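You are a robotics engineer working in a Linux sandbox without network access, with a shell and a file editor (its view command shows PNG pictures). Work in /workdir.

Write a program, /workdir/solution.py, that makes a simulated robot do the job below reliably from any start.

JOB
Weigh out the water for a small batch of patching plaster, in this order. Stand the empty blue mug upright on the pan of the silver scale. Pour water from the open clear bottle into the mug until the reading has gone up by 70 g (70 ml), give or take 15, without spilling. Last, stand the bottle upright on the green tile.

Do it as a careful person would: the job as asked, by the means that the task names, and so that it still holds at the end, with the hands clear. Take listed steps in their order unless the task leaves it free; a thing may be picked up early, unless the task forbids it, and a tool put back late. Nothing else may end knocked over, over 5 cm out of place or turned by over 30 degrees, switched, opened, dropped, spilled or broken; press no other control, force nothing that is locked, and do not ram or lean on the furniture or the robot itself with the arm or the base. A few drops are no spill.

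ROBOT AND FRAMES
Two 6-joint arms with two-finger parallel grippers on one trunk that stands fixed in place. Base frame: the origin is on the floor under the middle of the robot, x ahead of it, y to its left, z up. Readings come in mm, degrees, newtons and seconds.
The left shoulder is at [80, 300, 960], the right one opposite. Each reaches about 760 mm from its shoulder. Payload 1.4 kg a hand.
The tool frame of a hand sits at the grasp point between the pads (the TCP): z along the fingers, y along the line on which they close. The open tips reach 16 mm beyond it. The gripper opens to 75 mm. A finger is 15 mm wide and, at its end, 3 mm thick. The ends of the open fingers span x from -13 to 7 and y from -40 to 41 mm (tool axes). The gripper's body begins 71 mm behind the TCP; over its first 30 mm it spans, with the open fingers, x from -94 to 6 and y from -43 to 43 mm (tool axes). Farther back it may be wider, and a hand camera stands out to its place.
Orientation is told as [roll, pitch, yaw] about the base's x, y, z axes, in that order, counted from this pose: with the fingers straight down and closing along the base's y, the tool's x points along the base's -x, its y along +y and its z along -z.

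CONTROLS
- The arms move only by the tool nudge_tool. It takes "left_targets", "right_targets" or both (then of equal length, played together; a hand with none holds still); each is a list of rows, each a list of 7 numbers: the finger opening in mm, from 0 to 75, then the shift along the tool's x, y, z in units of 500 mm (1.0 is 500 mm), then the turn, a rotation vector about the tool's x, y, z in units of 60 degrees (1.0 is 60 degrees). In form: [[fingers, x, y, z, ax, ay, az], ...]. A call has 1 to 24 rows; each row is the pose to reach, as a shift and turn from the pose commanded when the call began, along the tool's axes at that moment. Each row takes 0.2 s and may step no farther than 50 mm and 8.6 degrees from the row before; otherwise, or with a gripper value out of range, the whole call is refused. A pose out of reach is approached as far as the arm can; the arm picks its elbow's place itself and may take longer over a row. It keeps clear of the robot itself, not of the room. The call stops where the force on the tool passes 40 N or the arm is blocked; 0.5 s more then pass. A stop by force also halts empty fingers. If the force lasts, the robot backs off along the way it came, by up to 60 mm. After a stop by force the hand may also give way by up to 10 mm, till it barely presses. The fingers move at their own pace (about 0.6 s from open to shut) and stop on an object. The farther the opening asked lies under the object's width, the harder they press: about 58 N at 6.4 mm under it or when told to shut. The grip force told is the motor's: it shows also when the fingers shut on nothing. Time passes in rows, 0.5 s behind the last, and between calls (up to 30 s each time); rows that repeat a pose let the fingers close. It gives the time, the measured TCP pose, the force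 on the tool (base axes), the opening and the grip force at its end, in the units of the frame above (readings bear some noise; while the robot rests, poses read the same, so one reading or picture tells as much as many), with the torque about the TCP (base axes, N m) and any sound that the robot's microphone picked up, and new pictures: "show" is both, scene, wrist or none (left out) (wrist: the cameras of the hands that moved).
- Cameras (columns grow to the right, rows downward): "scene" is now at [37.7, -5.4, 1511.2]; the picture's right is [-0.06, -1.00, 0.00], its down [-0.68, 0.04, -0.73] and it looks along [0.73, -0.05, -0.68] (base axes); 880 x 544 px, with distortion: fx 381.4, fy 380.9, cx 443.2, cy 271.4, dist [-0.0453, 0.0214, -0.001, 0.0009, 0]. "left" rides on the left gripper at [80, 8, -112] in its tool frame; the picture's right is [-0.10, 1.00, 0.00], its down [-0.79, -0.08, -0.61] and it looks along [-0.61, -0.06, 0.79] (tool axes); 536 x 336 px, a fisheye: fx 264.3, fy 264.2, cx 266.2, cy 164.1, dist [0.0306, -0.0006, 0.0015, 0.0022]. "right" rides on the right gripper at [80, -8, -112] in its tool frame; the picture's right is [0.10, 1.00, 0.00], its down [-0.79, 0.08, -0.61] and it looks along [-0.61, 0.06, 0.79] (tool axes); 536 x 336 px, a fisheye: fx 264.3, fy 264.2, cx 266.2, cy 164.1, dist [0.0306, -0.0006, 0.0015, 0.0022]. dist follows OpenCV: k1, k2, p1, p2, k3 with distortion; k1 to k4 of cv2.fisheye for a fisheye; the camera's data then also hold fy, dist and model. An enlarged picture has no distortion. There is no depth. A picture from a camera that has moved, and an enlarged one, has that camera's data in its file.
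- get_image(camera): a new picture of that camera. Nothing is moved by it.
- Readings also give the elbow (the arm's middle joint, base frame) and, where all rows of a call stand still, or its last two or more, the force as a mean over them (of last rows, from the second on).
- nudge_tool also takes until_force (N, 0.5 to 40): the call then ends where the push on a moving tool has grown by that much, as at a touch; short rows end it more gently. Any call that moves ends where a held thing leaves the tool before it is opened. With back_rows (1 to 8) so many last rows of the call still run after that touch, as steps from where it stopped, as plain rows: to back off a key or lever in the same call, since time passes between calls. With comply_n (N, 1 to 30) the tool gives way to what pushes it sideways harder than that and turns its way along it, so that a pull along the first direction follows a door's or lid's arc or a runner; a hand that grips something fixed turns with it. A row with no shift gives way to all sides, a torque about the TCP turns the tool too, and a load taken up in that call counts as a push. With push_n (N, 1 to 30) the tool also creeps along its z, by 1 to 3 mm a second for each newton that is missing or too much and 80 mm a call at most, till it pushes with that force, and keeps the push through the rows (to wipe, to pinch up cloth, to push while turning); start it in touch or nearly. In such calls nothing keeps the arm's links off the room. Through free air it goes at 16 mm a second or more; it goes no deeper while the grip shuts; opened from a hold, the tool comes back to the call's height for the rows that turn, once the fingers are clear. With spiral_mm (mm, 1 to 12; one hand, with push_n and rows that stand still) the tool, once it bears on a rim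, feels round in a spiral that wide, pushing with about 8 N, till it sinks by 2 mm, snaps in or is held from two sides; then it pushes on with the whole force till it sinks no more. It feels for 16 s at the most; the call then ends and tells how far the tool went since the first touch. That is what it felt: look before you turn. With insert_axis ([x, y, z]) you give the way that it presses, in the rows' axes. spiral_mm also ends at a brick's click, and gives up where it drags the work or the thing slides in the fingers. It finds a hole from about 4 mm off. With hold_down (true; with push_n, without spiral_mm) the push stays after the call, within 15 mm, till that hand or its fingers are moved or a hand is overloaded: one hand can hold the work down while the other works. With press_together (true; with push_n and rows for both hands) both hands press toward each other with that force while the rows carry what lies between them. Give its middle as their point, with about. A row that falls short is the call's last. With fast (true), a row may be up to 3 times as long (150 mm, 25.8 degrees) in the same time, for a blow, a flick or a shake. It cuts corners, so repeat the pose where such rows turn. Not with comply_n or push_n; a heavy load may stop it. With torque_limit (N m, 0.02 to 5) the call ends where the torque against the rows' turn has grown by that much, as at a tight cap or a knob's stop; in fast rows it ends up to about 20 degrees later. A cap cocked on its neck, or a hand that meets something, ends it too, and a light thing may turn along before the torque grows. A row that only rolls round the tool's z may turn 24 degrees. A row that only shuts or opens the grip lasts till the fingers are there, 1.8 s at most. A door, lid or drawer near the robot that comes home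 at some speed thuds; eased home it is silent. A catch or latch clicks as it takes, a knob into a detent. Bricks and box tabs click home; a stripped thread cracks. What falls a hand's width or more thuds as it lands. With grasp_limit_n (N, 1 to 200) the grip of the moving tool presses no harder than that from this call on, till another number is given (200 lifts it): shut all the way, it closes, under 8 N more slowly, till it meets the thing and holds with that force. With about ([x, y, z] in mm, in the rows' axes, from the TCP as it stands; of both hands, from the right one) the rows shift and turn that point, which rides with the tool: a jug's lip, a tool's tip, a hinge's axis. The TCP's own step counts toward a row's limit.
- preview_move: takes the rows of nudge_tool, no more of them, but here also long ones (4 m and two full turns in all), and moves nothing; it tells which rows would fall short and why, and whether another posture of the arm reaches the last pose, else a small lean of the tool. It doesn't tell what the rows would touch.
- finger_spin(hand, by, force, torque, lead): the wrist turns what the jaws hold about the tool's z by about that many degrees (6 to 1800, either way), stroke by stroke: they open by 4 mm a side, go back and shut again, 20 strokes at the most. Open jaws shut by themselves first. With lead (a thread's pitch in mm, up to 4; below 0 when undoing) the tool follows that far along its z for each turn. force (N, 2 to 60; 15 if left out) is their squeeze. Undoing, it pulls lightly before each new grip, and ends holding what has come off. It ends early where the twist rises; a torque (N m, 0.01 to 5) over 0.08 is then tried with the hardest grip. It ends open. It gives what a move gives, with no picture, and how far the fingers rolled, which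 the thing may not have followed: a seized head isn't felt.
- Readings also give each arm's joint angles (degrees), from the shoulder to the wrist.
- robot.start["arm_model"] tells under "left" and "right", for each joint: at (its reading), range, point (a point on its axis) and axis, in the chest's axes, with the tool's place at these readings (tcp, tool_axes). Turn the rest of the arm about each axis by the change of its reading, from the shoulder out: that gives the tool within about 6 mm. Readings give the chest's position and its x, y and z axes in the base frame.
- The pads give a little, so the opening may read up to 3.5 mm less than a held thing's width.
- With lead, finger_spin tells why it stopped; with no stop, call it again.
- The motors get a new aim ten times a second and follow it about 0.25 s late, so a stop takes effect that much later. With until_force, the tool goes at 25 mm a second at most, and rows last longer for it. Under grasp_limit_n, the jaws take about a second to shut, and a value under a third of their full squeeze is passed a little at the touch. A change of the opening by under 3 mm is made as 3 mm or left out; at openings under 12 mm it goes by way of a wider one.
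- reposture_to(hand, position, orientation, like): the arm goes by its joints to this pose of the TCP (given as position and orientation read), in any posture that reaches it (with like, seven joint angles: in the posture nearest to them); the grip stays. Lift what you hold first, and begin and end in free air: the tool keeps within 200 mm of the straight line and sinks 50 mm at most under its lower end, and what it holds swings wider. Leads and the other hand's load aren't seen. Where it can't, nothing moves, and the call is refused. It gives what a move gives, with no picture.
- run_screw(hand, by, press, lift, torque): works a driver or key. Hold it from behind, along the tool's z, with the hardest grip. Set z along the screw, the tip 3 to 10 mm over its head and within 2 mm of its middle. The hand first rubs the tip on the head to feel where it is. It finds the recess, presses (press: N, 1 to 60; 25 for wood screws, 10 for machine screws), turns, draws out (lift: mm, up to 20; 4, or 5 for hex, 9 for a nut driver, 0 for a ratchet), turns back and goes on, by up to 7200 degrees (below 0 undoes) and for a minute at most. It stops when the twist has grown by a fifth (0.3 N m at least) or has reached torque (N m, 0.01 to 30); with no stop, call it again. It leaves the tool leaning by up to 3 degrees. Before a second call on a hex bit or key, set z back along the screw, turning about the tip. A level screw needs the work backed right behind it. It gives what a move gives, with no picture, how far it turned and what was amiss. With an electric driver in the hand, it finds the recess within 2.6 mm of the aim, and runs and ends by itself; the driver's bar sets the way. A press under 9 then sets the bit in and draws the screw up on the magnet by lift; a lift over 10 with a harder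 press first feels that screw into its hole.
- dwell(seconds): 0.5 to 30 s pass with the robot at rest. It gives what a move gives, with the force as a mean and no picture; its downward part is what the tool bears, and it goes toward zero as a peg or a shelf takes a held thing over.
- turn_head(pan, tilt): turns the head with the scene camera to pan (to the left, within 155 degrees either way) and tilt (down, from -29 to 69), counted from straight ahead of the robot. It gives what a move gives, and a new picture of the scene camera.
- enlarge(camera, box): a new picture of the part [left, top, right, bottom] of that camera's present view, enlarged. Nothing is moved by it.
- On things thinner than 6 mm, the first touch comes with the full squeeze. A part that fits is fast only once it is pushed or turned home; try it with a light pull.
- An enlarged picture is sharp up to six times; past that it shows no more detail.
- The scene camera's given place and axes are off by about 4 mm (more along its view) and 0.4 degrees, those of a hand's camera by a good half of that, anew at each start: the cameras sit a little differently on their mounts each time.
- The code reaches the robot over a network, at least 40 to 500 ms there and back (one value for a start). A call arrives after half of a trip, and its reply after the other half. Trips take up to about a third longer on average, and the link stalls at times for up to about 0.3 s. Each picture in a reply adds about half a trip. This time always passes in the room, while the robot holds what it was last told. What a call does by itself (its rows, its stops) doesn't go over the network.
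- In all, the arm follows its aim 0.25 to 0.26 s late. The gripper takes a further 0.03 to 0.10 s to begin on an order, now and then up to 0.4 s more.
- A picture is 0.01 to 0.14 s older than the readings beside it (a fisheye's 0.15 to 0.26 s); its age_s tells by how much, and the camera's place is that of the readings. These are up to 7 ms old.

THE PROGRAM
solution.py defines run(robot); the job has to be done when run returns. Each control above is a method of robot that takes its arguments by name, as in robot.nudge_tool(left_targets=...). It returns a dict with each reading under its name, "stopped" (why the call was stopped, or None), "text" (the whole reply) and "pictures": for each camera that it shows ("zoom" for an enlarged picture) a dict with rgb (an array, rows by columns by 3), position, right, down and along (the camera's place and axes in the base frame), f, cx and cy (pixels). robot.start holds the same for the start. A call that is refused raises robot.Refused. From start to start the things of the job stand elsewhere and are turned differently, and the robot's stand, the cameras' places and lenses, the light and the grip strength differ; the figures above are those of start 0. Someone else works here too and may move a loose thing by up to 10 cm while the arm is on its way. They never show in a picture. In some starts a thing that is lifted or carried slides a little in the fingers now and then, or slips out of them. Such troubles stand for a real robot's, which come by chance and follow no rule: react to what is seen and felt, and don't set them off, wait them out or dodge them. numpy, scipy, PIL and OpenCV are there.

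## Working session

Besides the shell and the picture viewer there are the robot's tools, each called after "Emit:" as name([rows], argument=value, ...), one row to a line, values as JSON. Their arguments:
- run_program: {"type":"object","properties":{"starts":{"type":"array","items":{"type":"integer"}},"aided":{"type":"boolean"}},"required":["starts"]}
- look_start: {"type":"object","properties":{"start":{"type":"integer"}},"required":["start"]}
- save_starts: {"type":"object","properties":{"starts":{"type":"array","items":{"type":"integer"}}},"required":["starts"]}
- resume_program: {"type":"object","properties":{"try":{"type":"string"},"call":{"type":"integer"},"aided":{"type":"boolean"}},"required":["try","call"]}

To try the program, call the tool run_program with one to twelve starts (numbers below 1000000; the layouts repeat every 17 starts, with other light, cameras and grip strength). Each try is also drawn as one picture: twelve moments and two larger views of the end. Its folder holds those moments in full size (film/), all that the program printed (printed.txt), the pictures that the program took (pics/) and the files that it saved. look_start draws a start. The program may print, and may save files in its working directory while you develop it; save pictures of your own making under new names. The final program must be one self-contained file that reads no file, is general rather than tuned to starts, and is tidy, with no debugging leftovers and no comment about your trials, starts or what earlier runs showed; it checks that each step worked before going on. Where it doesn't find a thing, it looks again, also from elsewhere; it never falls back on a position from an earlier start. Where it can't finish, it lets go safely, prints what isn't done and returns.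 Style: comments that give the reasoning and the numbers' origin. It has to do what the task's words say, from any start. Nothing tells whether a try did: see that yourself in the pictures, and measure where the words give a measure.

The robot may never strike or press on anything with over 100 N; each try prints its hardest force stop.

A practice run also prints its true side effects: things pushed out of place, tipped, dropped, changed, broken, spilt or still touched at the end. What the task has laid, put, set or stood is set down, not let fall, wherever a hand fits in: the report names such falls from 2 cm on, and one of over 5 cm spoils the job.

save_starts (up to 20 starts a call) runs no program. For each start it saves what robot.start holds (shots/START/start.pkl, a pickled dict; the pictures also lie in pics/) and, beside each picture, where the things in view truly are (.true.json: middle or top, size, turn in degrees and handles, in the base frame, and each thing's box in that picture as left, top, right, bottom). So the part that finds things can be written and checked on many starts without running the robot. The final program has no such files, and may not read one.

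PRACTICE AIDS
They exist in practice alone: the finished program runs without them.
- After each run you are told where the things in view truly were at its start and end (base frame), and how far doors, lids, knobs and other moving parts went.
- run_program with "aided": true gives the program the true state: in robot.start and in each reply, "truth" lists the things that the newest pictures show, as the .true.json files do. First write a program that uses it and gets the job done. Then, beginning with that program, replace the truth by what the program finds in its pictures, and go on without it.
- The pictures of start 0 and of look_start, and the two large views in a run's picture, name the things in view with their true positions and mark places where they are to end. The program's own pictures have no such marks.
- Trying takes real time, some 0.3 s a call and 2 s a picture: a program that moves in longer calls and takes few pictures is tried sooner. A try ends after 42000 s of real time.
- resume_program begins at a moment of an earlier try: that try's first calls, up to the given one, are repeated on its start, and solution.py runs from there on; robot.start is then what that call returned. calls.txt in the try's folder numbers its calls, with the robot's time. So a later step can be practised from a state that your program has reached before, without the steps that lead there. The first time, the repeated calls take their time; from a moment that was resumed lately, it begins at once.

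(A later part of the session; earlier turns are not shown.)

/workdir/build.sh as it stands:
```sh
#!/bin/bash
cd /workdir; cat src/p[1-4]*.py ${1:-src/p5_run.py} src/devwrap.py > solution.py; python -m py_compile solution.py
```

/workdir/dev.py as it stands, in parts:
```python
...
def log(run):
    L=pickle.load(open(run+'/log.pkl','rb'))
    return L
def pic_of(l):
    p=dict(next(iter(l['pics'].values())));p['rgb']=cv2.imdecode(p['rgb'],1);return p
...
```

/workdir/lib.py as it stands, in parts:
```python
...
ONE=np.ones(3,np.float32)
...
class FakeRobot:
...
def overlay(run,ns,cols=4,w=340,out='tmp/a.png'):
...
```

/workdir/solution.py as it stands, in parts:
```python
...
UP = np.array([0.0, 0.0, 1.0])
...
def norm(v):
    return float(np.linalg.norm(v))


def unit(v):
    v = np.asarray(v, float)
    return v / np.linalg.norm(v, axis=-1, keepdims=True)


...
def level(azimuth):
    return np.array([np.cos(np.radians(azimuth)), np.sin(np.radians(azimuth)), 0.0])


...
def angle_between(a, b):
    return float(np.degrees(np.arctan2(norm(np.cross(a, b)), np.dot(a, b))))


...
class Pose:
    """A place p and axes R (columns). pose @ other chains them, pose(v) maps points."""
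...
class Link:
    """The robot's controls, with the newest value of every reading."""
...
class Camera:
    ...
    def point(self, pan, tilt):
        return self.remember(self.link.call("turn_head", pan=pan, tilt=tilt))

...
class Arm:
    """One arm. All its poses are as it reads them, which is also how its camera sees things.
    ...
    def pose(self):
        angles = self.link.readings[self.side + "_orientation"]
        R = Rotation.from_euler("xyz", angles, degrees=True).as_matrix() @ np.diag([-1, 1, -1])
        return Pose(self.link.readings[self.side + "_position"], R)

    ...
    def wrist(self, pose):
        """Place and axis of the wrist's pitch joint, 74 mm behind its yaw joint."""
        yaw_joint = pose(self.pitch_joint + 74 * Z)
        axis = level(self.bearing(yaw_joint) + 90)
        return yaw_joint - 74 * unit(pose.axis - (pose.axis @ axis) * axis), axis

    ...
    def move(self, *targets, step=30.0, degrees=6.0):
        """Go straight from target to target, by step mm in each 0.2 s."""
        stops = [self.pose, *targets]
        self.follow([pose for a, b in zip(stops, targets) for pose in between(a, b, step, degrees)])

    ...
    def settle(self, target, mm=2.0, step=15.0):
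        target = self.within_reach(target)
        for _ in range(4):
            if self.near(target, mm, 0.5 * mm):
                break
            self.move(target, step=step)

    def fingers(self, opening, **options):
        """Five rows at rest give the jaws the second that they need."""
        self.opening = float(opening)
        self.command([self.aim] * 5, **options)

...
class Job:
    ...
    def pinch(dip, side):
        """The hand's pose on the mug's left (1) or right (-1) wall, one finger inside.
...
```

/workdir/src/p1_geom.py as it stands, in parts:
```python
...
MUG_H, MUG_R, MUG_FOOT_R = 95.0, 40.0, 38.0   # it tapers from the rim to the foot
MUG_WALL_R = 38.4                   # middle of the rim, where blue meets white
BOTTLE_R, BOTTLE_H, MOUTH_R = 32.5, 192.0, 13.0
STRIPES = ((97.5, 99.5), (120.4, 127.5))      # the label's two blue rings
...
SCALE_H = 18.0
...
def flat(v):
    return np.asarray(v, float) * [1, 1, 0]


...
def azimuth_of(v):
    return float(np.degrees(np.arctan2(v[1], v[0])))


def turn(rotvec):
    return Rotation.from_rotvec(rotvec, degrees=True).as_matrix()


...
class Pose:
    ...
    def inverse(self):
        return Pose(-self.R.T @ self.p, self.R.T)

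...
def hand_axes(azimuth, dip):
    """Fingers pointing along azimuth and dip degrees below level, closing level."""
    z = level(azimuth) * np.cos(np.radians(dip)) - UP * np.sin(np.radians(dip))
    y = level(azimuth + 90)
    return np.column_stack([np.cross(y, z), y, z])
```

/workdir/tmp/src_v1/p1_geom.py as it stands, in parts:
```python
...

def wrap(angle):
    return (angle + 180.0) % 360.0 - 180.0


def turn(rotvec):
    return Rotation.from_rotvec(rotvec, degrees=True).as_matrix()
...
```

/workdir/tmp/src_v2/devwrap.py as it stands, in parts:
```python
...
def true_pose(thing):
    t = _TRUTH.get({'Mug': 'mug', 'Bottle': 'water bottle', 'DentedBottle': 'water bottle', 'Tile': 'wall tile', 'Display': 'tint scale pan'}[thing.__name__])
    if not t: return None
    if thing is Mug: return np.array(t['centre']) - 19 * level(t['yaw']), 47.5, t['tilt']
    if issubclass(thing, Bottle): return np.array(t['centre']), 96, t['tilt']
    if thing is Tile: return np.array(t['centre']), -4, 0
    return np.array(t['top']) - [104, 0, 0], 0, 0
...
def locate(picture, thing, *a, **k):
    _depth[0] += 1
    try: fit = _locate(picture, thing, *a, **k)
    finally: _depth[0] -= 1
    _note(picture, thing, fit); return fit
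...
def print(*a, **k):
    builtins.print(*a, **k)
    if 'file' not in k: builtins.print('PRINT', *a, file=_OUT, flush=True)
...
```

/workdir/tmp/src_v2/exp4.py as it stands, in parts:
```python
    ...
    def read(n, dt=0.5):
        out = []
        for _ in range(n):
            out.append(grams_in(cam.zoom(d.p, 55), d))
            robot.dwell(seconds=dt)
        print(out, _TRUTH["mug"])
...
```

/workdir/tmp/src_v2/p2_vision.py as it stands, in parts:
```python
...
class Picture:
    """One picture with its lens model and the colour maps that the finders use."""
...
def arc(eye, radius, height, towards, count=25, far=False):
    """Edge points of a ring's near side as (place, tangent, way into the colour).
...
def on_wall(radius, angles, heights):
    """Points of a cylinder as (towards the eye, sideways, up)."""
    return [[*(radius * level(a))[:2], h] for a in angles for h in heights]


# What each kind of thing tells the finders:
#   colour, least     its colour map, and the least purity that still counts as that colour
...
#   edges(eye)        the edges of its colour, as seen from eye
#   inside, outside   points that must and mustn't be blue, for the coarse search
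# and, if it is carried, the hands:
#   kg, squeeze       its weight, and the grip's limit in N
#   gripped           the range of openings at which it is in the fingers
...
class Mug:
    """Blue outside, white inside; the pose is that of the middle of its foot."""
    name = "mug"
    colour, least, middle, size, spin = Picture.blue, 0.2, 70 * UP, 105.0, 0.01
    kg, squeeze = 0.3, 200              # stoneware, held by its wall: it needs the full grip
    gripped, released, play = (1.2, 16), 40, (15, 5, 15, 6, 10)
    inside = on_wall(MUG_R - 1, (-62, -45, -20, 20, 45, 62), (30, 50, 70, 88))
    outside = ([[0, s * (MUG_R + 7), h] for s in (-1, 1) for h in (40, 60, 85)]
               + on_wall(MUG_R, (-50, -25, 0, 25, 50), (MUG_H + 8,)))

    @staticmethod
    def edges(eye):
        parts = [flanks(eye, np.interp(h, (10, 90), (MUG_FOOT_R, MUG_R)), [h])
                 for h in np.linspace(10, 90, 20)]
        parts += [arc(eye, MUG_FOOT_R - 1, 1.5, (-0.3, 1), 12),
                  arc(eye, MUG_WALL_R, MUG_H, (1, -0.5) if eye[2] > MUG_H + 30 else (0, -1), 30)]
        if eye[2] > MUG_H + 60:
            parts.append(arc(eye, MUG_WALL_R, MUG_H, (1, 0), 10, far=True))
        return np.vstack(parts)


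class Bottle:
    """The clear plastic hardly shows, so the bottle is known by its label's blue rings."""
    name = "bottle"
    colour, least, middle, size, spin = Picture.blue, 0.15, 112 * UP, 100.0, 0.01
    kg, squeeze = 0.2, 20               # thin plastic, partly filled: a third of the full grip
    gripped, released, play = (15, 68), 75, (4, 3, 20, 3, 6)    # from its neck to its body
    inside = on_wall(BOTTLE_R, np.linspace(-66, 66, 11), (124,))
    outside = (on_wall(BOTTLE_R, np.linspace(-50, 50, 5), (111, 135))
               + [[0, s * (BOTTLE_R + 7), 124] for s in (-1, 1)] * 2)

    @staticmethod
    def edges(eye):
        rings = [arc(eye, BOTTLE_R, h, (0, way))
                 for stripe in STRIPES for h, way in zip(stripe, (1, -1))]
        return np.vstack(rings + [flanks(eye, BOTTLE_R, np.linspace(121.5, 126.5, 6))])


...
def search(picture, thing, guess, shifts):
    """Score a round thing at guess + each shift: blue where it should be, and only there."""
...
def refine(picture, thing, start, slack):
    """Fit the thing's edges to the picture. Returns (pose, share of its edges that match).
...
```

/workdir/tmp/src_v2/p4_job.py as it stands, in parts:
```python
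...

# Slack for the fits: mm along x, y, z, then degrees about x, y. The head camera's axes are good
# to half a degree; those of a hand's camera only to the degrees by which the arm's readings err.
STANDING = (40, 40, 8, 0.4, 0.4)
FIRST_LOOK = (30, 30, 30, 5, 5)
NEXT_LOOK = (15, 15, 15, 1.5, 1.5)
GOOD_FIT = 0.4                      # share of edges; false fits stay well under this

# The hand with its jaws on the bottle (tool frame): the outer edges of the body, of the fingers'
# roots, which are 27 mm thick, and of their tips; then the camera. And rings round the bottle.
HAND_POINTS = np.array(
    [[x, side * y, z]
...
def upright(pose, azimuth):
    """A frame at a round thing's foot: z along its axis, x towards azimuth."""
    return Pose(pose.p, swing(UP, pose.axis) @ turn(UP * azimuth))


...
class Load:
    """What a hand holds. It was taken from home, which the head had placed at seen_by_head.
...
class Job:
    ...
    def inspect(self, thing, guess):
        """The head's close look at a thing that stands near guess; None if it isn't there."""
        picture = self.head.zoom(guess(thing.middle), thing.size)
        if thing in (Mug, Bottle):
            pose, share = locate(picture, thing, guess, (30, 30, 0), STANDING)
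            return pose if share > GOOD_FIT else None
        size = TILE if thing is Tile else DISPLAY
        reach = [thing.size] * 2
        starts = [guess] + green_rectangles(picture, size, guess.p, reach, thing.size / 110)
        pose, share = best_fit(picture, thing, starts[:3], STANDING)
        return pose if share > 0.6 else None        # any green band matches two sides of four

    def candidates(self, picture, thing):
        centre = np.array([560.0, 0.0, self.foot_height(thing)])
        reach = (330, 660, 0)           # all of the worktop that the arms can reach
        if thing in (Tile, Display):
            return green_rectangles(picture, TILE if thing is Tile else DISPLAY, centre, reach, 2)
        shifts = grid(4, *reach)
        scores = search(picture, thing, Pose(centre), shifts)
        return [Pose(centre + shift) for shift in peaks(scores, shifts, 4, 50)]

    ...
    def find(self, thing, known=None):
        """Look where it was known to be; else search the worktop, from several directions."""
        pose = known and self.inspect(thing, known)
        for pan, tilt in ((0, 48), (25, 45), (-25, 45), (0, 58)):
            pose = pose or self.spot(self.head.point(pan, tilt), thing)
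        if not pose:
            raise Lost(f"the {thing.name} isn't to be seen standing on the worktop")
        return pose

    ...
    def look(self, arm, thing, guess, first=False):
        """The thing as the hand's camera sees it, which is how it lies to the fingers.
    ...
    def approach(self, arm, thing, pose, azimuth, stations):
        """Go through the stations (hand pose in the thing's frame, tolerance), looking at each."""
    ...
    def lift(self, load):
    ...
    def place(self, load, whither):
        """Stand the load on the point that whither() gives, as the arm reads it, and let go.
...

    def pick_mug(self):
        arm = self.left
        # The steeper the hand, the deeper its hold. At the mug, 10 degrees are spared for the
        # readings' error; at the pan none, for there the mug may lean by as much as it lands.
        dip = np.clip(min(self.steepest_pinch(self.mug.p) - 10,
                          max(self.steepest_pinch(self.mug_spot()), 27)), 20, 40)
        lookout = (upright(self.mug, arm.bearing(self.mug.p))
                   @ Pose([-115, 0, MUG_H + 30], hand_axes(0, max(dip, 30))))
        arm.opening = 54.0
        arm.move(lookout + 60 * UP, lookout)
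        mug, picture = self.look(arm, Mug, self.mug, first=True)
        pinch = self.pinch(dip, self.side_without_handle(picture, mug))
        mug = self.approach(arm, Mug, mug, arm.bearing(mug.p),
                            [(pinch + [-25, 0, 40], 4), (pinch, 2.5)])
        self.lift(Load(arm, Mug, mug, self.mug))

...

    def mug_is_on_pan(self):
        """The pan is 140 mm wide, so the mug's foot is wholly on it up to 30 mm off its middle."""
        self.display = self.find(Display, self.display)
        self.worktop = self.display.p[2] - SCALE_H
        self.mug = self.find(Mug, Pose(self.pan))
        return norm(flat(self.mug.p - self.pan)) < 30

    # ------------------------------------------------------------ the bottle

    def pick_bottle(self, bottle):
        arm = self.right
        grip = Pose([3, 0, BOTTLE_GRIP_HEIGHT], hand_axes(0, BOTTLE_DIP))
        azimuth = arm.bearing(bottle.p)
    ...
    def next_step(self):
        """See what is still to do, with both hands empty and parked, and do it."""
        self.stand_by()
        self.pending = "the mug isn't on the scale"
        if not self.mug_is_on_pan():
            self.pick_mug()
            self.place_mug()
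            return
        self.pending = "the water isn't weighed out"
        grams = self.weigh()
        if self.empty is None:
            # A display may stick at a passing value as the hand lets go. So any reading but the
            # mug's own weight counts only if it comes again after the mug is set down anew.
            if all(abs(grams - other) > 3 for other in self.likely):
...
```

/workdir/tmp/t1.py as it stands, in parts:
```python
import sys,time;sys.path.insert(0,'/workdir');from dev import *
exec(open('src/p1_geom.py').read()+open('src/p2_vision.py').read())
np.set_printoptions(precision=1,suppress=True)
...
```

View /workdir/tmp/a.png

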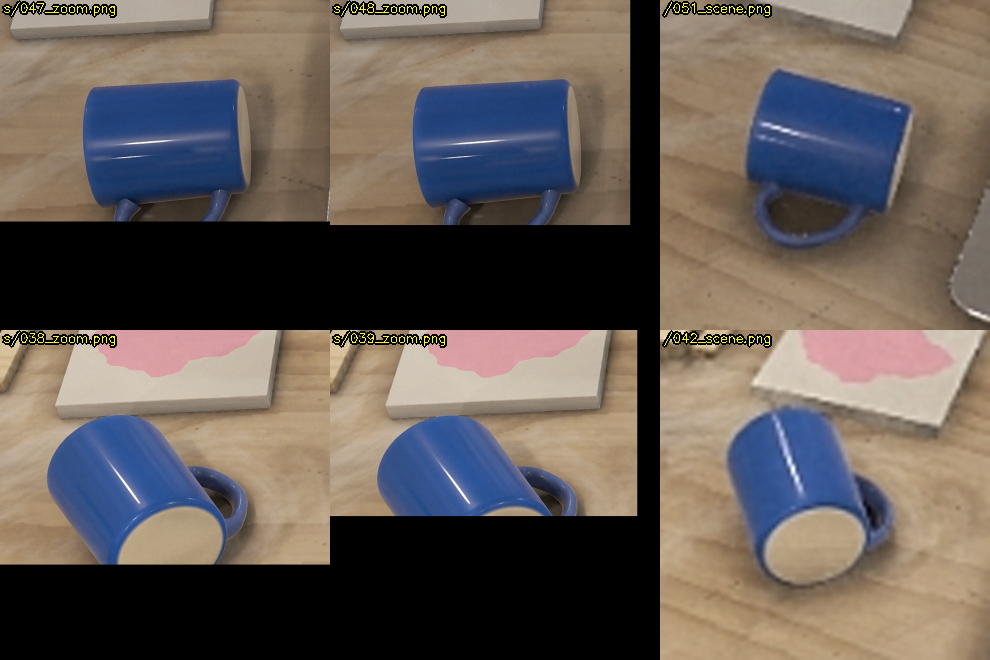

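```bash
cd /workdir
cat > t_lie.py <<'EOF'
from lib import *
link=Link(FakeRobot(100));arm=Arm(link,'left')
def bends(pose):
    joint,axis=arm.wrist(pose);z=pose.axis;l=unit(z-(z@axis)*axis);f=np.cross(axis,UP)
    d=joint-arm.base-arm.shoulder_offset*f;D=norm(d)
    fore=-np.degrees(np.arctan2(d[2],d@f))+np.degrees(np.arccos(np.clip((252.2**2+D*D-264**2)/(2*252.2*D),-1,1)))
    return D,np.degrees(np.arctan2(-l[2],l@f))-fore-14,np.degrees(np.arcsin(z@axis)),angle_between(pose.R[:,0],np.cross(axis,l))
def options(mid,az):
    out=[]
    for side in(1,-1):
        for beta in range(10,91,5):
            for dip in (25,30,35,40,50,60):
                z=level(az);x=level(az+side*90)*np.cos(np.radians(beta))-UP*np.sin(np.radians(beta))
                fr=Pose(mid-47.5*z,np.column_stack([x,np.cross(z,x),z]));p=Job.pinch(dip,side)
                b=np.abs([bends(fr@(p+s)) for s in([0,0,0],[-25,0,40],[-100,0,45])]).max(0)
                if b[0]<503 and b[1]<80 and b[2]<80 and b[3]<110: out.append((abs(beta-30)+2*abs(dip-35),side,beta,dip,b))
    return sorted(out,key=lambda o:o[0])
if __name__=='__main__':
  for r in (400,450,500,550,600):
    mid=arm.base*[1,1,0]+r*level(-10)+935*UP
    print(r,end=': ')
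    for th in range(0,181,15):
        o=options(mid,th-10)
        print('%d:%s'%(th,'%d/%d/%d'%o[0][1:4] if o else '-'),end='  ')
    print()
  for mid,az in(([480,186,935],92),([635,290,935],37)): print(options(np.array(mid,float),az)[:1])
EOF
python t_lie.py
```

```text
400: 0:-  15:-  30:-  45:-  60:-  75:-1/30/35  90:-1/30/35  105:-1/30/35  120:-1/30/35  135:-1/30/35  150:-1/10/35  165:-1/10/50  180:-  
450: 0:-  15:-  30:-  45:-  60:-  75:-1/30/35  90:-1/30/35  105:-1/30/35  120:-1/30/35  135:-1/30/35  150:-1/10/35  165:-1/10/50  180:1/10/60  
500: 0:-  15:-  30:-  45:-  60:-1/15/25  75:-1/30/35  90:-1/30/35  105:-1/30/35  120:-1/30/35  135:-1/30/35  150:-1/15/35  165:-1/10/50  180:1/10/60  
550: 0:-  15:-  30:-  45:-  60:-  75:-1/20/35  90:-1/30/35  105:-1/30/35  120:-1/30/35  135:-1/30/35  150:-1/15/35  165:-1/10/40  180:1/10/60  
600: 0:-  15:-  30:-  45:-  60:-  75:-1/10/35  90:-1/30/35  105:-1/30/35  120:-1/30/35  135:-1/30/35  150:-1/15/35  165:-1/10/40  180:1/10/60  
[(0, -1, 30, 35, array([276.6,  19.1,  50. ,  85.9]))]
[]
```

```bash
cd /workdir && python - <<'EOF'
def sub(p,a,b):
    s=open(p).read();assert s.count(a)==1,(p,a,s.count(a));open(p,'w').write(s.replace(a,b))
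sub('src/p1_geom.py','''def turn(rotvec):''','''def wrap(angle):
    return (angle + 180.0) % 360.0 - 180.0


def turn(rotvec):''')
P='src/p2_vision.py'
sub(P,'''#   inside, outside   points that must and mustn't be blue, for the coarse search
''','''#   inside, outside   points that must and mustn't be blue, for the coarse search
#   rests, slack      the poses in which it rests on a spot, and the head's fit's slack round them
''')
sub(P,'''# What each kind of thing tells''','''# Slack for the fits: mm along x, y, z, then degrees about x, y. The head camera's axes are good
# to half a degree; those of a hand's camera only to the degrees by which the arm's readings err.
STANDING = (40, 40, 8, 0.4, 0.4)
LYING = (8, 40, 40, 15, 3)          # x is down; one end may rest on something low
FIRST_LOOK = (30, 30, 30, 5, 5)
NEXT_LOOK = (15, 15, 15, 1.5, 1.5)
GOOD_FIT = 0.4                      # share of edges; false fits stay well under this


# What each kind of thing tells''')
sub(P,'''    inside = on_wall(MUG_R - 1,''','''    rests, slack = [Pose(0 * UP)], STANDING
    inside = on_wall(MUG_R - 1,''')
sub(P,'''    inside = on_wall(BOTTLE_R, np''','''    rests, slack = [Pose(0 * UP)], STANDING
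    inside = on_wall(BOTTLE_R, np''')
sub(P,'''class Bottle:''','''class LyingMug(Mug):
    """The mug on its side, as it may land when it slips out. Its taper tells foot from rim."""
    rests = [Pose(MUG_R * UP - MUG_H / 2 * level(a), turn(UP * a) @ turn(90 * Y))
             for a in range(0, 360, 30)]
    slack = LYING


class Bottle:''')
P='src/p4_job.py'
sub(P,'''# Slack for the fits: mm along x, y, z, then degrees about x, y. The head camera's axes are good
# to half a degree; those of a hand's camera only to the degrees by which the arm's readings err.
STANDING = (40, 40, 8, 0.4, 0.4)
FIRST_LOOK = (30, 30, 30, 5, 5)
NEXT_LOOK = (15, 15, 15, 1.5, 1.5)
GOOD_FIT = 0.4                      # share of edges; false fits stay well under this

''','')
sub(P,'''        if thing in (Mug, Bottle):
            pose, share = locate(picture, thing, guess, (30, 30, 0), STANDING)
            return''','''        if thing not in (Tile, Display):
            pose, share = max((locate(picture, thing, guess @ rest, (30, 30, 0), thing.slack)
                               for rest in thing.rests), key=lambda fit: fit[1])
            return''')
sub(P,'''        scores = search(picture, thing, Pose(centre), shifts)
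''','''        scores = np.max([search(picture, thing, rest + centre, shifts) for rest in thing.rests], 0)
''')
sub(P,'''isn't to be seen standing on the worktop''','''isn't to be seen on the worktop''')
sub(P,'''    def pick_mug(self):
        arm = self.left
        # The steeper''','''    def pinch_mug(self, mug, azimuth, pinch):
        """Bring the open fingers round the wall, from over the rim; gives the mug's pose then."""
        return self.approach(self.left, Mug, mug, azimuth, [(pinch + [-25, 0, 40], 4), (pinch, 2.5)])

    def pick_mug(self):
        arm = self.left
        # The steeper''')
sub(P,'''        mug = self.approach(arm, Mug, mug, arm.bearing(mug.p),
                            [(pinch + [-25, 0, 40], 4), (pinch, 2.5)])
''','''        mug = self.pinch_mug(mug, arm.bearing(mug.p), pinch)
''')
sub(P,'''    def mug_is_on_pan(self):
        """The pan is 140 mm wide, so the mug's foot is wholly on it up to 30 mm off its middle."""
        self.display = self.find(Display, self.display)
        self.worktop = self.display.p[2] - SCALE_H
        self.mug = self.find(Mug, Pose(self.pan))
        return norm(flat(self.mug.p - self.pan)) < 30
''','''    def turn_mug(self, lying, by):
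        """Turn the lying mug by a push on its foot, 26 mm off the middle; that doesn't roll it.

        Resting on both its ends, 45 mm from its middle, it swings round a point 45^2/26 mm aside.
        """
        arm, side = self.left, np.sign(by)
        bearing = arm.bearing(lying.p)

        def finger(mug, ahead):
            heading = azimuth_of(mug.axis)
            axes = hand_axes(bearing + wrap(heading - bearing) / 2, 35)
            tip = mug.p + ahead * level(heading) - 26 * side * level(heading + 90)
            return Pose(tip - 16 * axes[:, 2], axes)

        lookout = finger(lying, -50) + 70 * UP
        arm.move(lookout + 50 * UP, lookout)
        mug, _ = self.look(arm, Mug, lying, first=True)
        arm.fingers(0)
        arm.settle(finger(mug, -20))
        pivot = mug(MUG_H / 2 * UP) + 45 ** 2 / 26 * side * level(azimuth_of(mug.axis) + 90)
        way = [mug.turned(turn(UP * a), pivot) for a in np.linspace(0, by, int(abs(by) / 3))]
        arm.move(*(finger(pose, 0) for pose in way), finger(way[-1], -20), step=8)

    def right_mug(self, lying):
        """Pinch the lying mug's upper wall with the hand rolled over, and stand it where it stood.

        The wrist bends far enough for that once the opening is turned 70 degrees from the arm.
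        """
        arm, heading = self.left, azimuth_of(lying.axis)
        turned = wrap(heading - arm.bearing(lying(MUG_H / 2 * UP)))
        if abs(turned) < 70:
            self.turn_mug(lying, np.copysign(90, turned) - turned)
            return
        # The hand comes from 20 degrees above, and the more along the axis, the more that points
        # at the robot. It then clears the worktop by 40 mm, and the scale by 20.
        side, dip = -np.sign(turned), np.clip(abs(turned) - 115, 33, 60)
        azimuth, pinch = heading + 70 * side, self.pinch(dip, side)
        lookout = upright(lying, azimuth) @ (pinch + [-80, 0, 45]) + 15 * UP
        arm.opening = 54.0
        arm.move(lookout + 80 * UP, lookout)
        mug, _ = self.look(arm, Mug, lying, first=True)
        try:
            load = Load(arm, Mug, self.pinch_mug(mug, azimuth, pinch), lying)
        except Lost:
            arm.move(arm.pose + 40 * mug.axis, step=12)     # a finger may be inside
            raise
        load.home = Pose((self.mug or Pose(self.pan)).p + load.misread)
        self.lift(load)
        self.place(load, lambda: load.home.p)
''')
sub(P,'''        if not self.mug_is_on_pan():
            self.pick_mug()''','''        self.display = self.find(Display, self.display)
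        self.worktop = self.display.p[2] - SCALE_H
        try:
            self.mug = self.find(Mug, Pose(self.pan))
        except Lost:
            self.right_mug(self.find(LyingMug))
            return
        # The pan is 140 mm wide, so the mug's foot is wholly on it up to 30 mm off its middle.
        if norm(flat(self.mug.p - self.pan)) > 30:
            self.pick_mug()''')
sub('src/devwrap.py',"{'Mug': 'mug',","{'Mug': 'mug', 'LyingMug': 'mug',")
sub('src/devwrap.py',"    if thing is Mug: return","""    if issubclass(thing, Mug) and t['tilt'] > 45: return np.array(t['centre']) - 19 * unit(np.array(t['handles'][0]) - t['centre']), 47.5, (t['tilt'], t['yaw'])
    if issubclass(thing, Mug): return""")
EOF
cat > src/exp_lie.py <<'EOF'


def run(robot):
    # resume test: the mug already lies; stop once it stands
    job = Job(robot)
    t = _TRUTH.get('mug')
    job.mug = Pose([540 if t and t['centre'][0] > 560 else 460, 220, 895])
    job.pick_mug = lambda: setattr(job, 'over', True)
    job.head.point(0, 48)
    for k in range(5):
        try:
            job.next_step()
        except Lost as trouble:
            print(str(trouble)[:90])
        if job.over:
            print("stands")
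            break
EOF
./build.sh src/exp_lie.py
```

```text
(no output)
```

Emit:
resume_program(try="024_start416", call=35, aided=true)

```text
start 416: the program crashed; ended at 130 s after 66 calls; force stops 0; side effects: none; picture: runs/025_start416/film.png
truly, at the start (base frame, mm): mug middle [443.0, 170.0, 942.0], turned -141.0 degrees; tint scale pan top [544.0, 0.0, 913.0], turned -90.0 degrees; water bottle middle [576.0, -259.0, 991.0], turned 174.0 degrees; wall tile middle [418.0, -147.0, 899.0], turned -176.0 degrees; small mixing paddle middle [503.0, -450.0, 908.0], turned -90.0 degrees; water bottle cap middle [506.0, -300.0, 901.0], turned -90.0 degrees; tint scale middle [526.0, 0.0, 904.0], turned -90.0 degrees; tint scale tare button middle [440.0, -55.0, 914.0], slid to -0.0 (shut 0.0, open 2.0); filled drywall patch middle [700.0, 270.0, 901.0], turned -86.0 degrees; cordless drill direction switch middle [634.0, -627.0, 927.0], slid to 0.0 (shut 0.0, open 14.0); proud brass screw middle [670.0, -380.0, 948.0], slid to 0.0 (shut 0.0, open 21.0)
truly, at the end (base frame, mm): mug middle [458.0, 223.0, 942.0], turned 116.0 degrees; tint scale pan top [544.0, 0.0, 913.0], turned -90.0 degrees; water bottle middle [576.0, -259.0, 991.0], turned 174.0 degrees; wall tile middle [418.0, -147.0, 899.0], turned -176.0 degrees; small mixing paddle middle [503.0, -450.0, 908.0], turned -90.0 degrees; water bottle cap middle [506.0, -300.0, 901.0], turned -90.0 degrees; cordless drill direction switch middle [634.0, -627.0, 927.0], slid to 0.0 (shut 0.0, open 14.0)
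truly, parts that move: tint scale tare button slides from 0 (shut) to 2 (open) mm: -0 at the start, -0 to -0 on the way, -0 at the end; cordless drill direction switch slides from 0 (shut) to 14 (open) mm: 0 at the start, 0 to 0 on the way, 0 at the end; proud brass screw slides from 0 (shut) to 21 (open) mm: 0 at the start, 0 to 0 on the way, 0 at the end; middle worktop cabinet drawer slides from 0 (shut) to 439 (open) mm: 0 at the start, 0 to 0 on the way, 0 at the end; proud black screw slides from 0 (shut) to 21 (open) mm: 0 at the start, 0 to 0 on the way, 0 at the end; sunk screw slides from 0 (shut) to 21 (open) mm: 18.9 at the start, 18.9 to 18.9 on the way, 18.9 at the end
Traceback (most recent call last):
  File "solution.py", line 1309, in run
    try: _run(Spy(robot))
         ~~~~^^^^^^^^^^^^
  File "solution.py", line 1244, in run
    job.next_step()
    ~~~~~~~~~~~~~^^
  File "solution.py", line 1204, in next_step
    self.place_mug()
    ~~~~~~~~~~~~~~^^
  File "solution.py", line 1014, in place_mug
    self.place(self.left.load, pan)
    ~~~~~~~~~~^^^^^^^^^^^^^^^^^^^^^
  File "solution.py", line 888, in place
    arm, gap = load.arm, 20
               ^^^^^^^^
AttributeError: 'NoneType' object has no attribute 'arm'
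```

```bash
cd /workdir && sed -i 's/    job.pick_mug = lambda/    job.pick_mug = job.place_mug = lambda/' src/exp_lie.py && ./build.sh src/exp_lie.py; cat > t_brief.py <<'EOF'
import sys,re
# brief view of dev.txt: best fit per picture, moves
for r in sys.argv[1:]:
    print('==',r);best={};out=[]
    for l in open(r+'/dev.txt'):
        m=re.match(r'\s+(\d+) (\S+) (Mug|LyingMug|Display|Tile|Bottle|DentedBottle) .* q (\S+)',l)
        if m:
            if m[3] not in('Mug','LyingMug'): continue
            k=(m[1],m[3]);q=float(m[4])
            if k not in best: best[k]=[];out.append(k)
            best[k].append((q,l))
        elif 'set_down l' not in l and 'withdraw' not in l: out.append(l)
    low=[]
    for o in out:
        if isinstance(o,tuple):
            b=sorted(best[o],reverse=True)
            if o[1]=='Mug' and 'find' in b[0][1] and b[0][0]<0.4: low.append(b[0][0]);continue
            print(re.sub(r' \S+/zoom','',re.sub(r' +',' ',b[0][1].rstrip())),[x[0] for x in b[1:]] or '')
        else: print(re.sub(r' +',' ',re.sub(r' t \S+ (next_step/)?',' ',o.rstrip())))
    print('false standing fits max',max(low,default=0))
EOF
python t_brief.py runs/025_start416
```

```text
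== runs/025_start416
 26 LyingMug [508.1 142.9 922.5] axis [-6.5 56.9] tilt 89.6 q 0.77 err [ 12.8 5.2 -11.7] truetilt (89, -174.0) [0.76, 0.57, 0.56, 0.34, 0.29, 0.28, 0.27, 0.24, 0.22, 0.22, 0.18]
27 right_mug/move l 24 [ 431.4 265.2 1005.9] F [-0.4 1.1 2.8] w 54.0 0.1 q [146. -27. 47. 84.]
 28 Mug [509. 138.7 911. ] axis [-4.9 57.1] tilt 89.5 q 0.90 err [ 15. 1.1 -23.1] truetilt (89, -174.0) 
29 right_mug/pinch_mug/approach/settle/move l 7 [484.3 258.3 953.2] F [-3.3 0.7 1.8] w 54.0 0.0 q [138. -36. 48. 86.]
30 right_mug/pinch_mug/approach/settle/move l 1 [488.5 259.3 957.3] F [-3.6 -1.8 0.7] w 54.0 0.0 q [138. -37. 49. 85.]
 31 Mug [511.3 138.4 913.6] axis [-5.4 57. ] tilt 88.8 q 0.88 err [ 16.9 0.7 -19.9] truetilt (89, -174.0) 
32 right_mug/pinch_mug/approach/settle/move l 5 [514.6 221.2 951.5] F [-4.2 0.8 2.4] w 54.0 0.1 q [134. -39. 56. 88.]
 33 Mug [510.4 139.3 914.5] axis [-5.6 57. ] tilt 88.3 q 0.91 err [ 15.8 1.6 -18.6] truetilt (89, -174.0) 
34 right_mug/lift/fingers l 5 [514.7 221. 952. ] F [-3.3 -0.1 2.1] w 9.1 52.1 q [134. -39. 56. 89.]
35 right_mug/lift/bear l 5 [520.3 221.2 960.7] F [-2.3 0.5 -0.9] w 8.4 52.8 q [134. -44. 56. 88.]
36 right_mug/lift/move l 4 [519.2 221.8 977.3] F [-0.2 0.3 -6.1] w 7.9 52.3 q [132. -38. 57. 87.]
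 37 Mug [525.4 140.1 939.1] axis [-9. 56.5] tilt 86.7 q 0.89 err [ 15.2 1.6 -16.7] truetilt (88, -172.0) 
 38 Mug [525.4 140.1 939.2] axis [-9. 56.5] tilt 86.8 q 0.88 err [ 15.2 1.7 -16.7] truetilt (88, -172.0) 
39 right_mug/place/settle/move l 21 [ 505.8 112.5 1026.7] F [-8. 3.6 -7.4] w 7.9 51.9 q [97. 20. 94. 2.]
40 right_mug/place/settle/move l 2 [ 508.1 109.5 1020.2] F [-5.6 2.4 -4.9] w 7.9 51.9 q [96. 20. 94. 3.]
 41 Mug [522.1 140.7 936.5] axis [ 0.4 -0.3] tilt 0.5 q 0.84 err [ 7.6 3.3 -9. ] truetilt 4 
42 right_mug/place/move l 7 [ 457.8 179.2 1027.6] F [ 5.7 -3.5 0.6] w 7.9 51.6 q [113. 19. 94. 3.]
 43 Mug [469.7 210.4 943. ] axis [-0.8 0.7] tilt 1.0 q 0.78 err [ 8.4 5.9 -9.5] truetilt 5 
44 right_mug/place/settle/move l 4 [447.5 184.3 989.5] F [ 3.5 -1.6 -0.7] w 7.9 52.0 q [120. 13. 95. 3.]
45 right_mug/place/settle/move l 1 [451.3 183.7 993.3] F [ 1.7 -1.9 -1.2] w 7.9 51.8 q [120. 12. 95. 3.]
 46 Mug [462.4 215.4 909. ] axis [-0.4 0.5] tilt 0.6 q 0.85 err [ 8.2 5.5 -9.5] truetilt 5 
56 right_mug/place/set_down/bear l 3 [455.9 183.8 971.1] F [ 1.2 -2.8 0.5] w 7.9 51.9 q [126. 2. 95. 3.]
57 right_mug/place/set_down/fingers l 5 [455.4 184. 970.3] F [ 1.3 -0.3 0.9] w 39.8 0.1 q [126. 3. 95. 3.]
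 63 Mug [477.5 207.2 887.2] axis [0. 0.3] tilt 0.3 q 0.84 err [11.2 1.5 -7.3] truetilt 0 
false standing fits max 0.18
```

Emit:
resume_program(try="020_start300", call=29, aided=true)

```text
start 300: the program ran to its end; ended at 255 s after 174 calls; force stops 0; side effects: mug blue tipped; picture: runs/026_start300/film.png
truly, at the start (base frame, mm): mug middle [577.0, 213.0, 942.0], turned -21.0 degrees; tint scale pan top [667.0, 50.0, 913.0], turned -90.0 degrees; water bottle middle [718.0, -226.0, 991.0], turned 132.0 degrees; wall tile middle [513.0, -147.0, 899.0], turned 90.0 degrees; water bottle cap middle [629.0, -250.0, 901.0], turned -90.0 degrees; small mixing paddle middle [626.0, -400.0, 908.0], turned -90.0 degrees; tint scale tare button middle [563.0, -5.0, 914.0], slid to -0.0 (shut 0.0, open 2.0); tint scale middle [649.0, 50.0, 904.0], turned -90.0 degrees; right worktop cabinet top drawer middle [744.0, -520.0, 774.0], slid to 0.0 (shut 0.0, open 439.0); middle worktop cabinet drawer middle [744.0, 85.0, 774.0], slid to 0.0 (shut 0.0, open 439.0); proud black screw middle [820.0, -260.0, 948.0], slid to 0.0 (shut 0.0, open 21.0)
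truly, at the end (base frame, mm): mug middle [641.0, 409.0, 926.0], turned -11.0 degrees; tint scale pan top [667.0, 50.0, 913.0], turned -90.0 degrees; water bottle middle [718.0, -226.0, 991.0], turned 132.0 degrees; wall tile middle [513.0, -147.0, 899.0], turned 90.0 degrees; left worktop cabinet top drawer middle [743.0, 700.0, 773.0], slid to 0.0 (shut 0.0, open 439.0); rough drawer front middle [870.0, 580.0, 904.0], turned -90.0 degrees; filled drywall patch middle [850.0, 320.0, 901.0], turned -86.0 degrees; cabinet knob middle [791.0, 809.0, 912.0], turned 5.0 degrees; small mixing paddle middle [626.0, -400.0, 908.0], turned -90.0 degrees; tint scale middle [649.0, 50.0, 904.0], turned -90.0 degrees
truly, parts that move: tint scale tare button slides from 0 (shut) to 2 (open) mm: -0 at the start, -0 to -0 on the way, -0 at the end; right worktop cabinet top drawer slides from 0 (shut) to 439 (open) mm: 0 at the start, 0 to 0 on the way, 0 at the end; middle worktop cabinet drawer slides from 0 (shut) to 439 (open) mm: 0 at the start, 0 to 0 on the way, 0 at the end; proud black screw slides from 0 (shut) to 21 (open) mm: 0 at the start, 0 to 0 on the way, 0 at the end; left worktop cabinet top drawer slides from 0 (shut) to 439 (open) mm: 0 at the start, 0 to 0 on the way, 0 at the end
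the mug isn't where it was seen
```

```bash
cd /workdir && python t_brief.py runs/026_start300 | cut -c1-190
```

```text
== runs/026_start300
 26 LyingMug [607.1 268.3 920.4] axis [45.1 35.1] tilt 85.3 q 0.88 err [ 11.7 7.4 -10.1] truetilt (89, -53.0) [0.87, 0.54, 0.54, 0.26, 0.26, 0.23, 0.22, 0.22, 0.21, 0.21, 0.2]
27 right_mug/turn_mug/move l 22 [ 570.2 214.3 1005.2] F [0.1 0.1 3. ] w 75.1 0.1 q [ 89. 21. 117. 21.]
 28 Mug [596.1 258. 914. ] axis [44.5 36.1] tilt 91.3 q 0.45 err [ 0.2 -1.9 -21.4] truetilt (89, -53.0) 
29 right_mug/turn_mug/fingers l 5 [ 570.1 214. 1003.7] F [1.4 0.2 2. ] w 0.0 40.9 q [ 89. 20. 117. 21.]
30 right_mug/turn_mug/settle/move l 8 [584.1 216.8 924.7] F [ 2.3 -1.2 2.5] w 0.0 41.0 q [ 98. 4. 117. 21.]
31 right_mug/turn_mug/settle/move l 1 [584.2 222.2 920.7] F [ 3.1 -1.4 0.2] w 0.0 41.1 q [ 98. 4. 117. 20.]
32 right_mug/turn_mug/settle/move l 1 [583.6 222.1 919.9] F [ 4.8 -2.1 0.2] w 0.0 40.8 q [ 98. 5. 116. 20.]
33 right_mug/turn_mug/settle/move l 1 [583.6 219.9 919.8] F [-6.1 2.2 -0.7] w 0.0 40.3 q [ 98. 5. 116. 20.]
34 right_mug/turn_mug/move l 24 [659.5 257.1 935.1] F [-7.1 1.1 -0.3] w 0.0 40.3 q [ 65. 23. 125. 30.]
35 right_mug/turn_mug/move l 16 [684.2 275.9 936.5] F [-6.8 2.5 -0.9] w 0.0 40.4 q [ 36. 42. 132. 38.]
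36 stand_by/fingers l 5 [689.4 270. 937.9] F [-2.8 0. 0. ] w 39.8 0.1 q [ 36. 40. 132. 39.]
 62 LyingMug [607.7 287.6 919.9] axis [43.4 37.2] tilt 85.2 q 0.89 err [ 12.5 8.3 -10.5] truetilt (89, -50.0) [0.89, 0.55, 0.52, 0.27, 0.26, 0.21, 0.21, 0.21, 0.2, 0.18, 0.17]
63 right_mug/turn_mug/move l 22 [ 573.7 229.4 1007.9] F [-0.1 0.4 2.6] w 40.1 0.0 q [ 88. 21. 118. 21.]
 64 Mug [597.8 277.2 913.5] axis [42.6 38.3] tilt 91.0 q 0.57 err [ 2. -1.3 -21.7] truetilt (89, -50.0) 
65 right_mug/turn_mug/fingers l 5 [ 572.9 229.6 1005.3] F [-3.9 1.5 0. ] w 0.0 40.3 q [ 88. 21. 118. 21.]
66 right_mug/turn_mug/settle/move l 8 [587.5 238.4 924.9] F [ 3.7 -1.4 1.4] w 0.0 40.4 q [ 97. 5. 117. 21.]
67 right_mug/turn_mug/settle/move l 1 [587. 239.3 921.1] F [-4.6 0.1 0.2] w 0.0 40.7 q [ 98. 5. 117. 20.]
68 right_mug/turn_mug/move l 24 [657.6 276.9 922.6] F [-6.6 0.6 -0.3] w 0.0 40.7 q [ 65. 23. 124. 30.]
69 right_mug/turn_mug/move l 16 [680.9 298.6 923.7] F [-8. 2.5 -2.1] w 0.0 40.9 q [ 39. 40. 131. 38.]
70 stand_by/fingers l 5 [683.1 295. 923.6] F [ 0.8 -0.2 1.9] w 39.8 0.1 q [ 36. 42. 131. 39.]
 96 LyingMug [636.9 332.9 920.7] axis [15.8 54.9] tilt 86.0 q 0.89 err [ 10.8 10.6 -10.5] truetilt (89, -19.0) [0.89, 0.53, 0.52, 0.34, 0.34, 0.24, 0.23, 0.22, 0.22, 0.17, 0.16]
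97 right_mug/turn_mug/move l 23 [632.7 267.5 992.8] F [ 0. 0.2 -1. ] w 40.1 0.1 q [ 55. 41. 129. 34.]
 98 Mug [630.7 321.4 918.5] axis [15.7 55.1] tilt 90.1 q 0.43 err [ 4.5 -0.7 -16. ] truetilt (89, -19.0) 
99 right_mug/turn_mug/fingers l 5 [632.8 267.5 992.9] F [-2.5 1.2 -2.3] w 0.0 41.1 q [ 55. 41. 129. 34.]
100 right_mug/turn_mug/settle/move l 6 [642.8 284.6 944.9] F [ 2.4 -1.1 3.5] w 0.0 41.1 q [ 69. 24. 128. 33.]
101 right_mug/turn_mug/settle/move l 2 [640.7 286.1 926. ] F [-8. 1.1 -0.3] w 0.0 40.7 q [ 70. 22. 127. 32.]
102 right_mug/turn_mug/settle/move l 1 [639.3 286.7 923.9] F [-11.4 1.8 -1.9] w 0.0 40.6 q [ 70. 23. 127. 32.]
103 right_mug/turn_mug/settle/move l 1 [638.8 286.6 925.8] F [ 0.2 -0.4 0. ] w 0.0 41.1 q [ 70. 24. 128. 33.]
104 right_mug/turn_mug/move l 20 [674.9 328.2 931.9] F [-4.9 1.6 -1.1] w 0.0 40.3 q [ 36. 44. 133. 41.]
105 stand_by/fingers l 5 [678.5 321.7 934.5] F [-4. -0.9 0.2] w 39.8 0.0 q [ 35. 44. 133. 42.]
 131 LyingMug [629.6 353.6 921.9] axis [11.5 56. ] tilt 86.3 q 0.89 err [ 9.2 10.7 -9.4] truetilt (89, -15.0) [0.89, 0.54, 0.51, 0.39, 0.32, 0.27, 0.26, 0.24, 0.2, 0.19, 0.16]
132 right_mug/turn_mug/move l 22 [ 631.5 290.2 1001.8] F [ 4.4 -1.1 1.6] w 40.1 0.1 q [ 55. 42. 130. 35.]
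 133 Mug [627.7 344.2 918.8] axis [10.7 56.3] tilt 90.5 q 0.48 err [ 6.5 1.5 -16. ] truetilt (89, -15.0) 
134 right_mug/turn_mug/fingers l 5 [ 632.1 289.7 1002. ] F [ 0.2 0.3 -0.6] w 0.0 40.1 q [ 55. 41. 130. 35.]
135 right_mug/turn_mug/settle/move l 7 [639.2 308.8 936.9] F [-0.6 -0.2 1.7] w 0.0 41.3 q [ 69. 25. 129. 34.]
136 right_mug/turn_mug/settle/move l 1 [638.7 310.6 923.9] F [-1.9 0.7 0.7] w 0.0 40.9 q [ 69. 25. 129. 34.]
137 right_mug/turn_mug/settle/move l 1 [640.3 310.4 926.5] F [-6.6 0.3 -1.3] w 0.0 40.8 q [ 68. 25. 129. 34.]
138 right_mug/turn_mug/move l 20 [669.1 352.1 931.2] F [2.1 0.9 1. ] w 0.0 40.5 q [ 41. 42. 133. 41.]
139 stand_by/fingers l 5 [673.3 345.4 932.5] F [-1.8 0.3 0.1] w 39.8 0.0 q [ 41. 41. 132. 41.]
 165 LyingMug [627.2 373.7 920.9] axis [ 8. 56.6] tilt 86.1 q 0.89 err [ 10. 11. -10.3] truetilt (89, -11.0) [0.89, 0.88, 0.54, 0.52, 0.29, 0.27, 0.26, 0.21, 0.2, 0.2, 0.16]
166 right_mug/move l 24 [ 558. 497.2 1016.1] F [-4.6 -6.6 0.9] w 54.1 0.1 q [34. 61. 21. 33.]
 167 Mug [629.5 360.4 944.6] axis [11.5 55.7] tilt 97.3 q 0.79 err [15. -3.2 4.2] truetilt (89, -11.0) 
168 right_mug/pinch_mug/approach/settle/move l 5 [577. 466.2 964.3] F [-4.2 -5.3 0.2] w 54.1 0.0 q [29. 62. 16. 39.]
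169 right_mug/pinch_mug/approach/settle/move l 1 [575.6 464.8 971.1] F [-2.6 -0.4 -1.2] w 54.1 0.1 q [35. 58. 16. 39.]
 170 Mug [643. 373.3 951.7] axis [12.4 55.7] tilt 95.2 q 0.67 err [29.3 9.8 13.1] truetilt (89, -11.0) 
171 right_mug/move l 5 [536.1 480.3 973.5] F [-5.1 -7.1 -0.4] w 54.1 0.1 q [35. 74. 16. 24.]
PRINT the mug isn't where it was seen
false standing fits max 0.23
```

```bash
cd /workdir && rm -f tmp/a.png
python - <<'EOF'
from lib import *
overlay('runs/026_start300',[26,28,98],cols=3,w=440)
EOF
```

```text
(no output)
```

View /workdir/tmp/a.png

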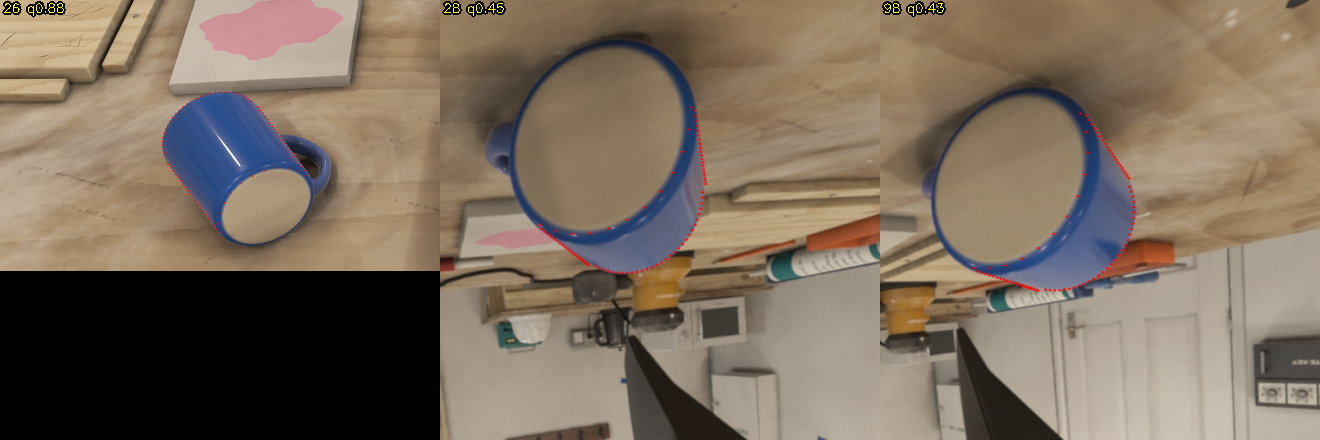

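```bash
cd /workdir && python - <<'EOF'
def sub(p,a,b):
    s=open(p).read();assert s.count(a)==1,(p,a,s.count(a));open(p,'w').write(s.replace(a,b))
sub('src/p1_geom.py','''BOTTLE_R, BOTTLE_H,''','''MUG_BARE_R = 34.5                   # the unglazed disc under the foot
BOTTLE_R, BOTTLE_H,''')
sub('src/p2_vision.py','''        parts += [arc(eye, MUG_FOOT_R - 1, 1.5, (-0.3, 1), 12),
''','''        if eye[2] < -25:                # a mug that lies with its foot to the eye
            return np.vstack(parts + [arc(eye, MUG_R, MUG_H - 1, (0, -1))] + [
                arc(eye, MUG_BARE_R, 0, (1, 0), far=far) for far in (False, True)])
        parts += [arc(eye, MUG_FOOT_R - 1, 1.5, (-0.3, 1), 12),
''')
EOF
python - <<'EOF'
import lib
from lib import *
for run,ns in (('runs/026_start300',[26,28,64,98,133,165]),('runs/025_start416',[26])):
  L=log(run)
  for n in ns:
    l=L[n-1];d=pic_of(l);f=max(l['fits'],key=lambda f:f[3]);st=Pose(f[1],f[2])
    p=Picture(d,ONE);o=[]
    for r in (33,33.5,34,34.5,35,35.5):
        lib.MUG_BARE_R=r
        q,s=refine(p,Mug,st,LYING if p.eye[2]>1400 else FIRST_LOOK);o.append('%.1f: %.2f t%.0f z%.0f'%(r,s,q.tilt,q.p[2]))
    print(n,np.round(st.inverse()(p.eye)),' | '.join(o))
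EOF
```

```text
26 [-633.  137. -568.] 33.0: 0.85 t90 z928 | 33.5: 0.89 t89 z924 | 34.0: 0.90 t88 z921 | 34.5: 0.90 t88 z918 | 35.0: 0.87 t87 z916 | 35.5: 0.71 t87 z917
28 [ -86.   40. -175.] 33.0: 0.55 t98 z915 | 33.5: 0.56 t98 z914 | 34.0: 0.57 t93 z914 | 34.5: 0.53 t92 z913 | 35.0: 0.52 t92 z912 | 35.5: 0.53 t92 z910
64 [ -88.   39. -176.] 33.0: 0.59 t98 z914 | 33.5: 0.61 t97 z914 | 34.0: 0.63 t97 z912 | 34.5: 0.63 t93 z913 | 35.0: 0.58 t92 z911 | 35.5: 0.56 t92 z910
98 [ -75.   69. -158.] 33.0: 0.49 t93 z920 | 33.5: 0.51 t92 z920 | 34.0: 0.50 t92 z919 | 34.5: 0.48 t91 z918 | 35.0: 0.49 t90 z917 | 35.5: 0.44 t90 z916
133 [ -81.   76. -157.] 33.0: 0.46 t93 z921 | 33.5: 0.50 t92 z920 | 34.0: 0.50 t92 z919 | 34.5: 0.48 t91 z918 | 35.0: 0.43 t90 z917 | 35.5: 0.43 t90 z916
165 [-619.  527. -414.] 33.0: 0.83 t89 z924 | 33.5: 0.83 t89 z923 | 34.0: 0.83 t89 z922 | 34.5: 0.83 t88 z921 | 35.0: 0.74 t88 z922 | 35.5: 0.70 t88 z922
26 [-582.  488.  -84.] 33.0: 0.63 t89 z927 | 33.5: 0.58 t89 z927 | 34.0: 0.58 t89 z927 | 34.5: 0.57 t89 z927 | 35.0: 0.57 t89 z927 | 35.5: 0.56 t89 z926
```

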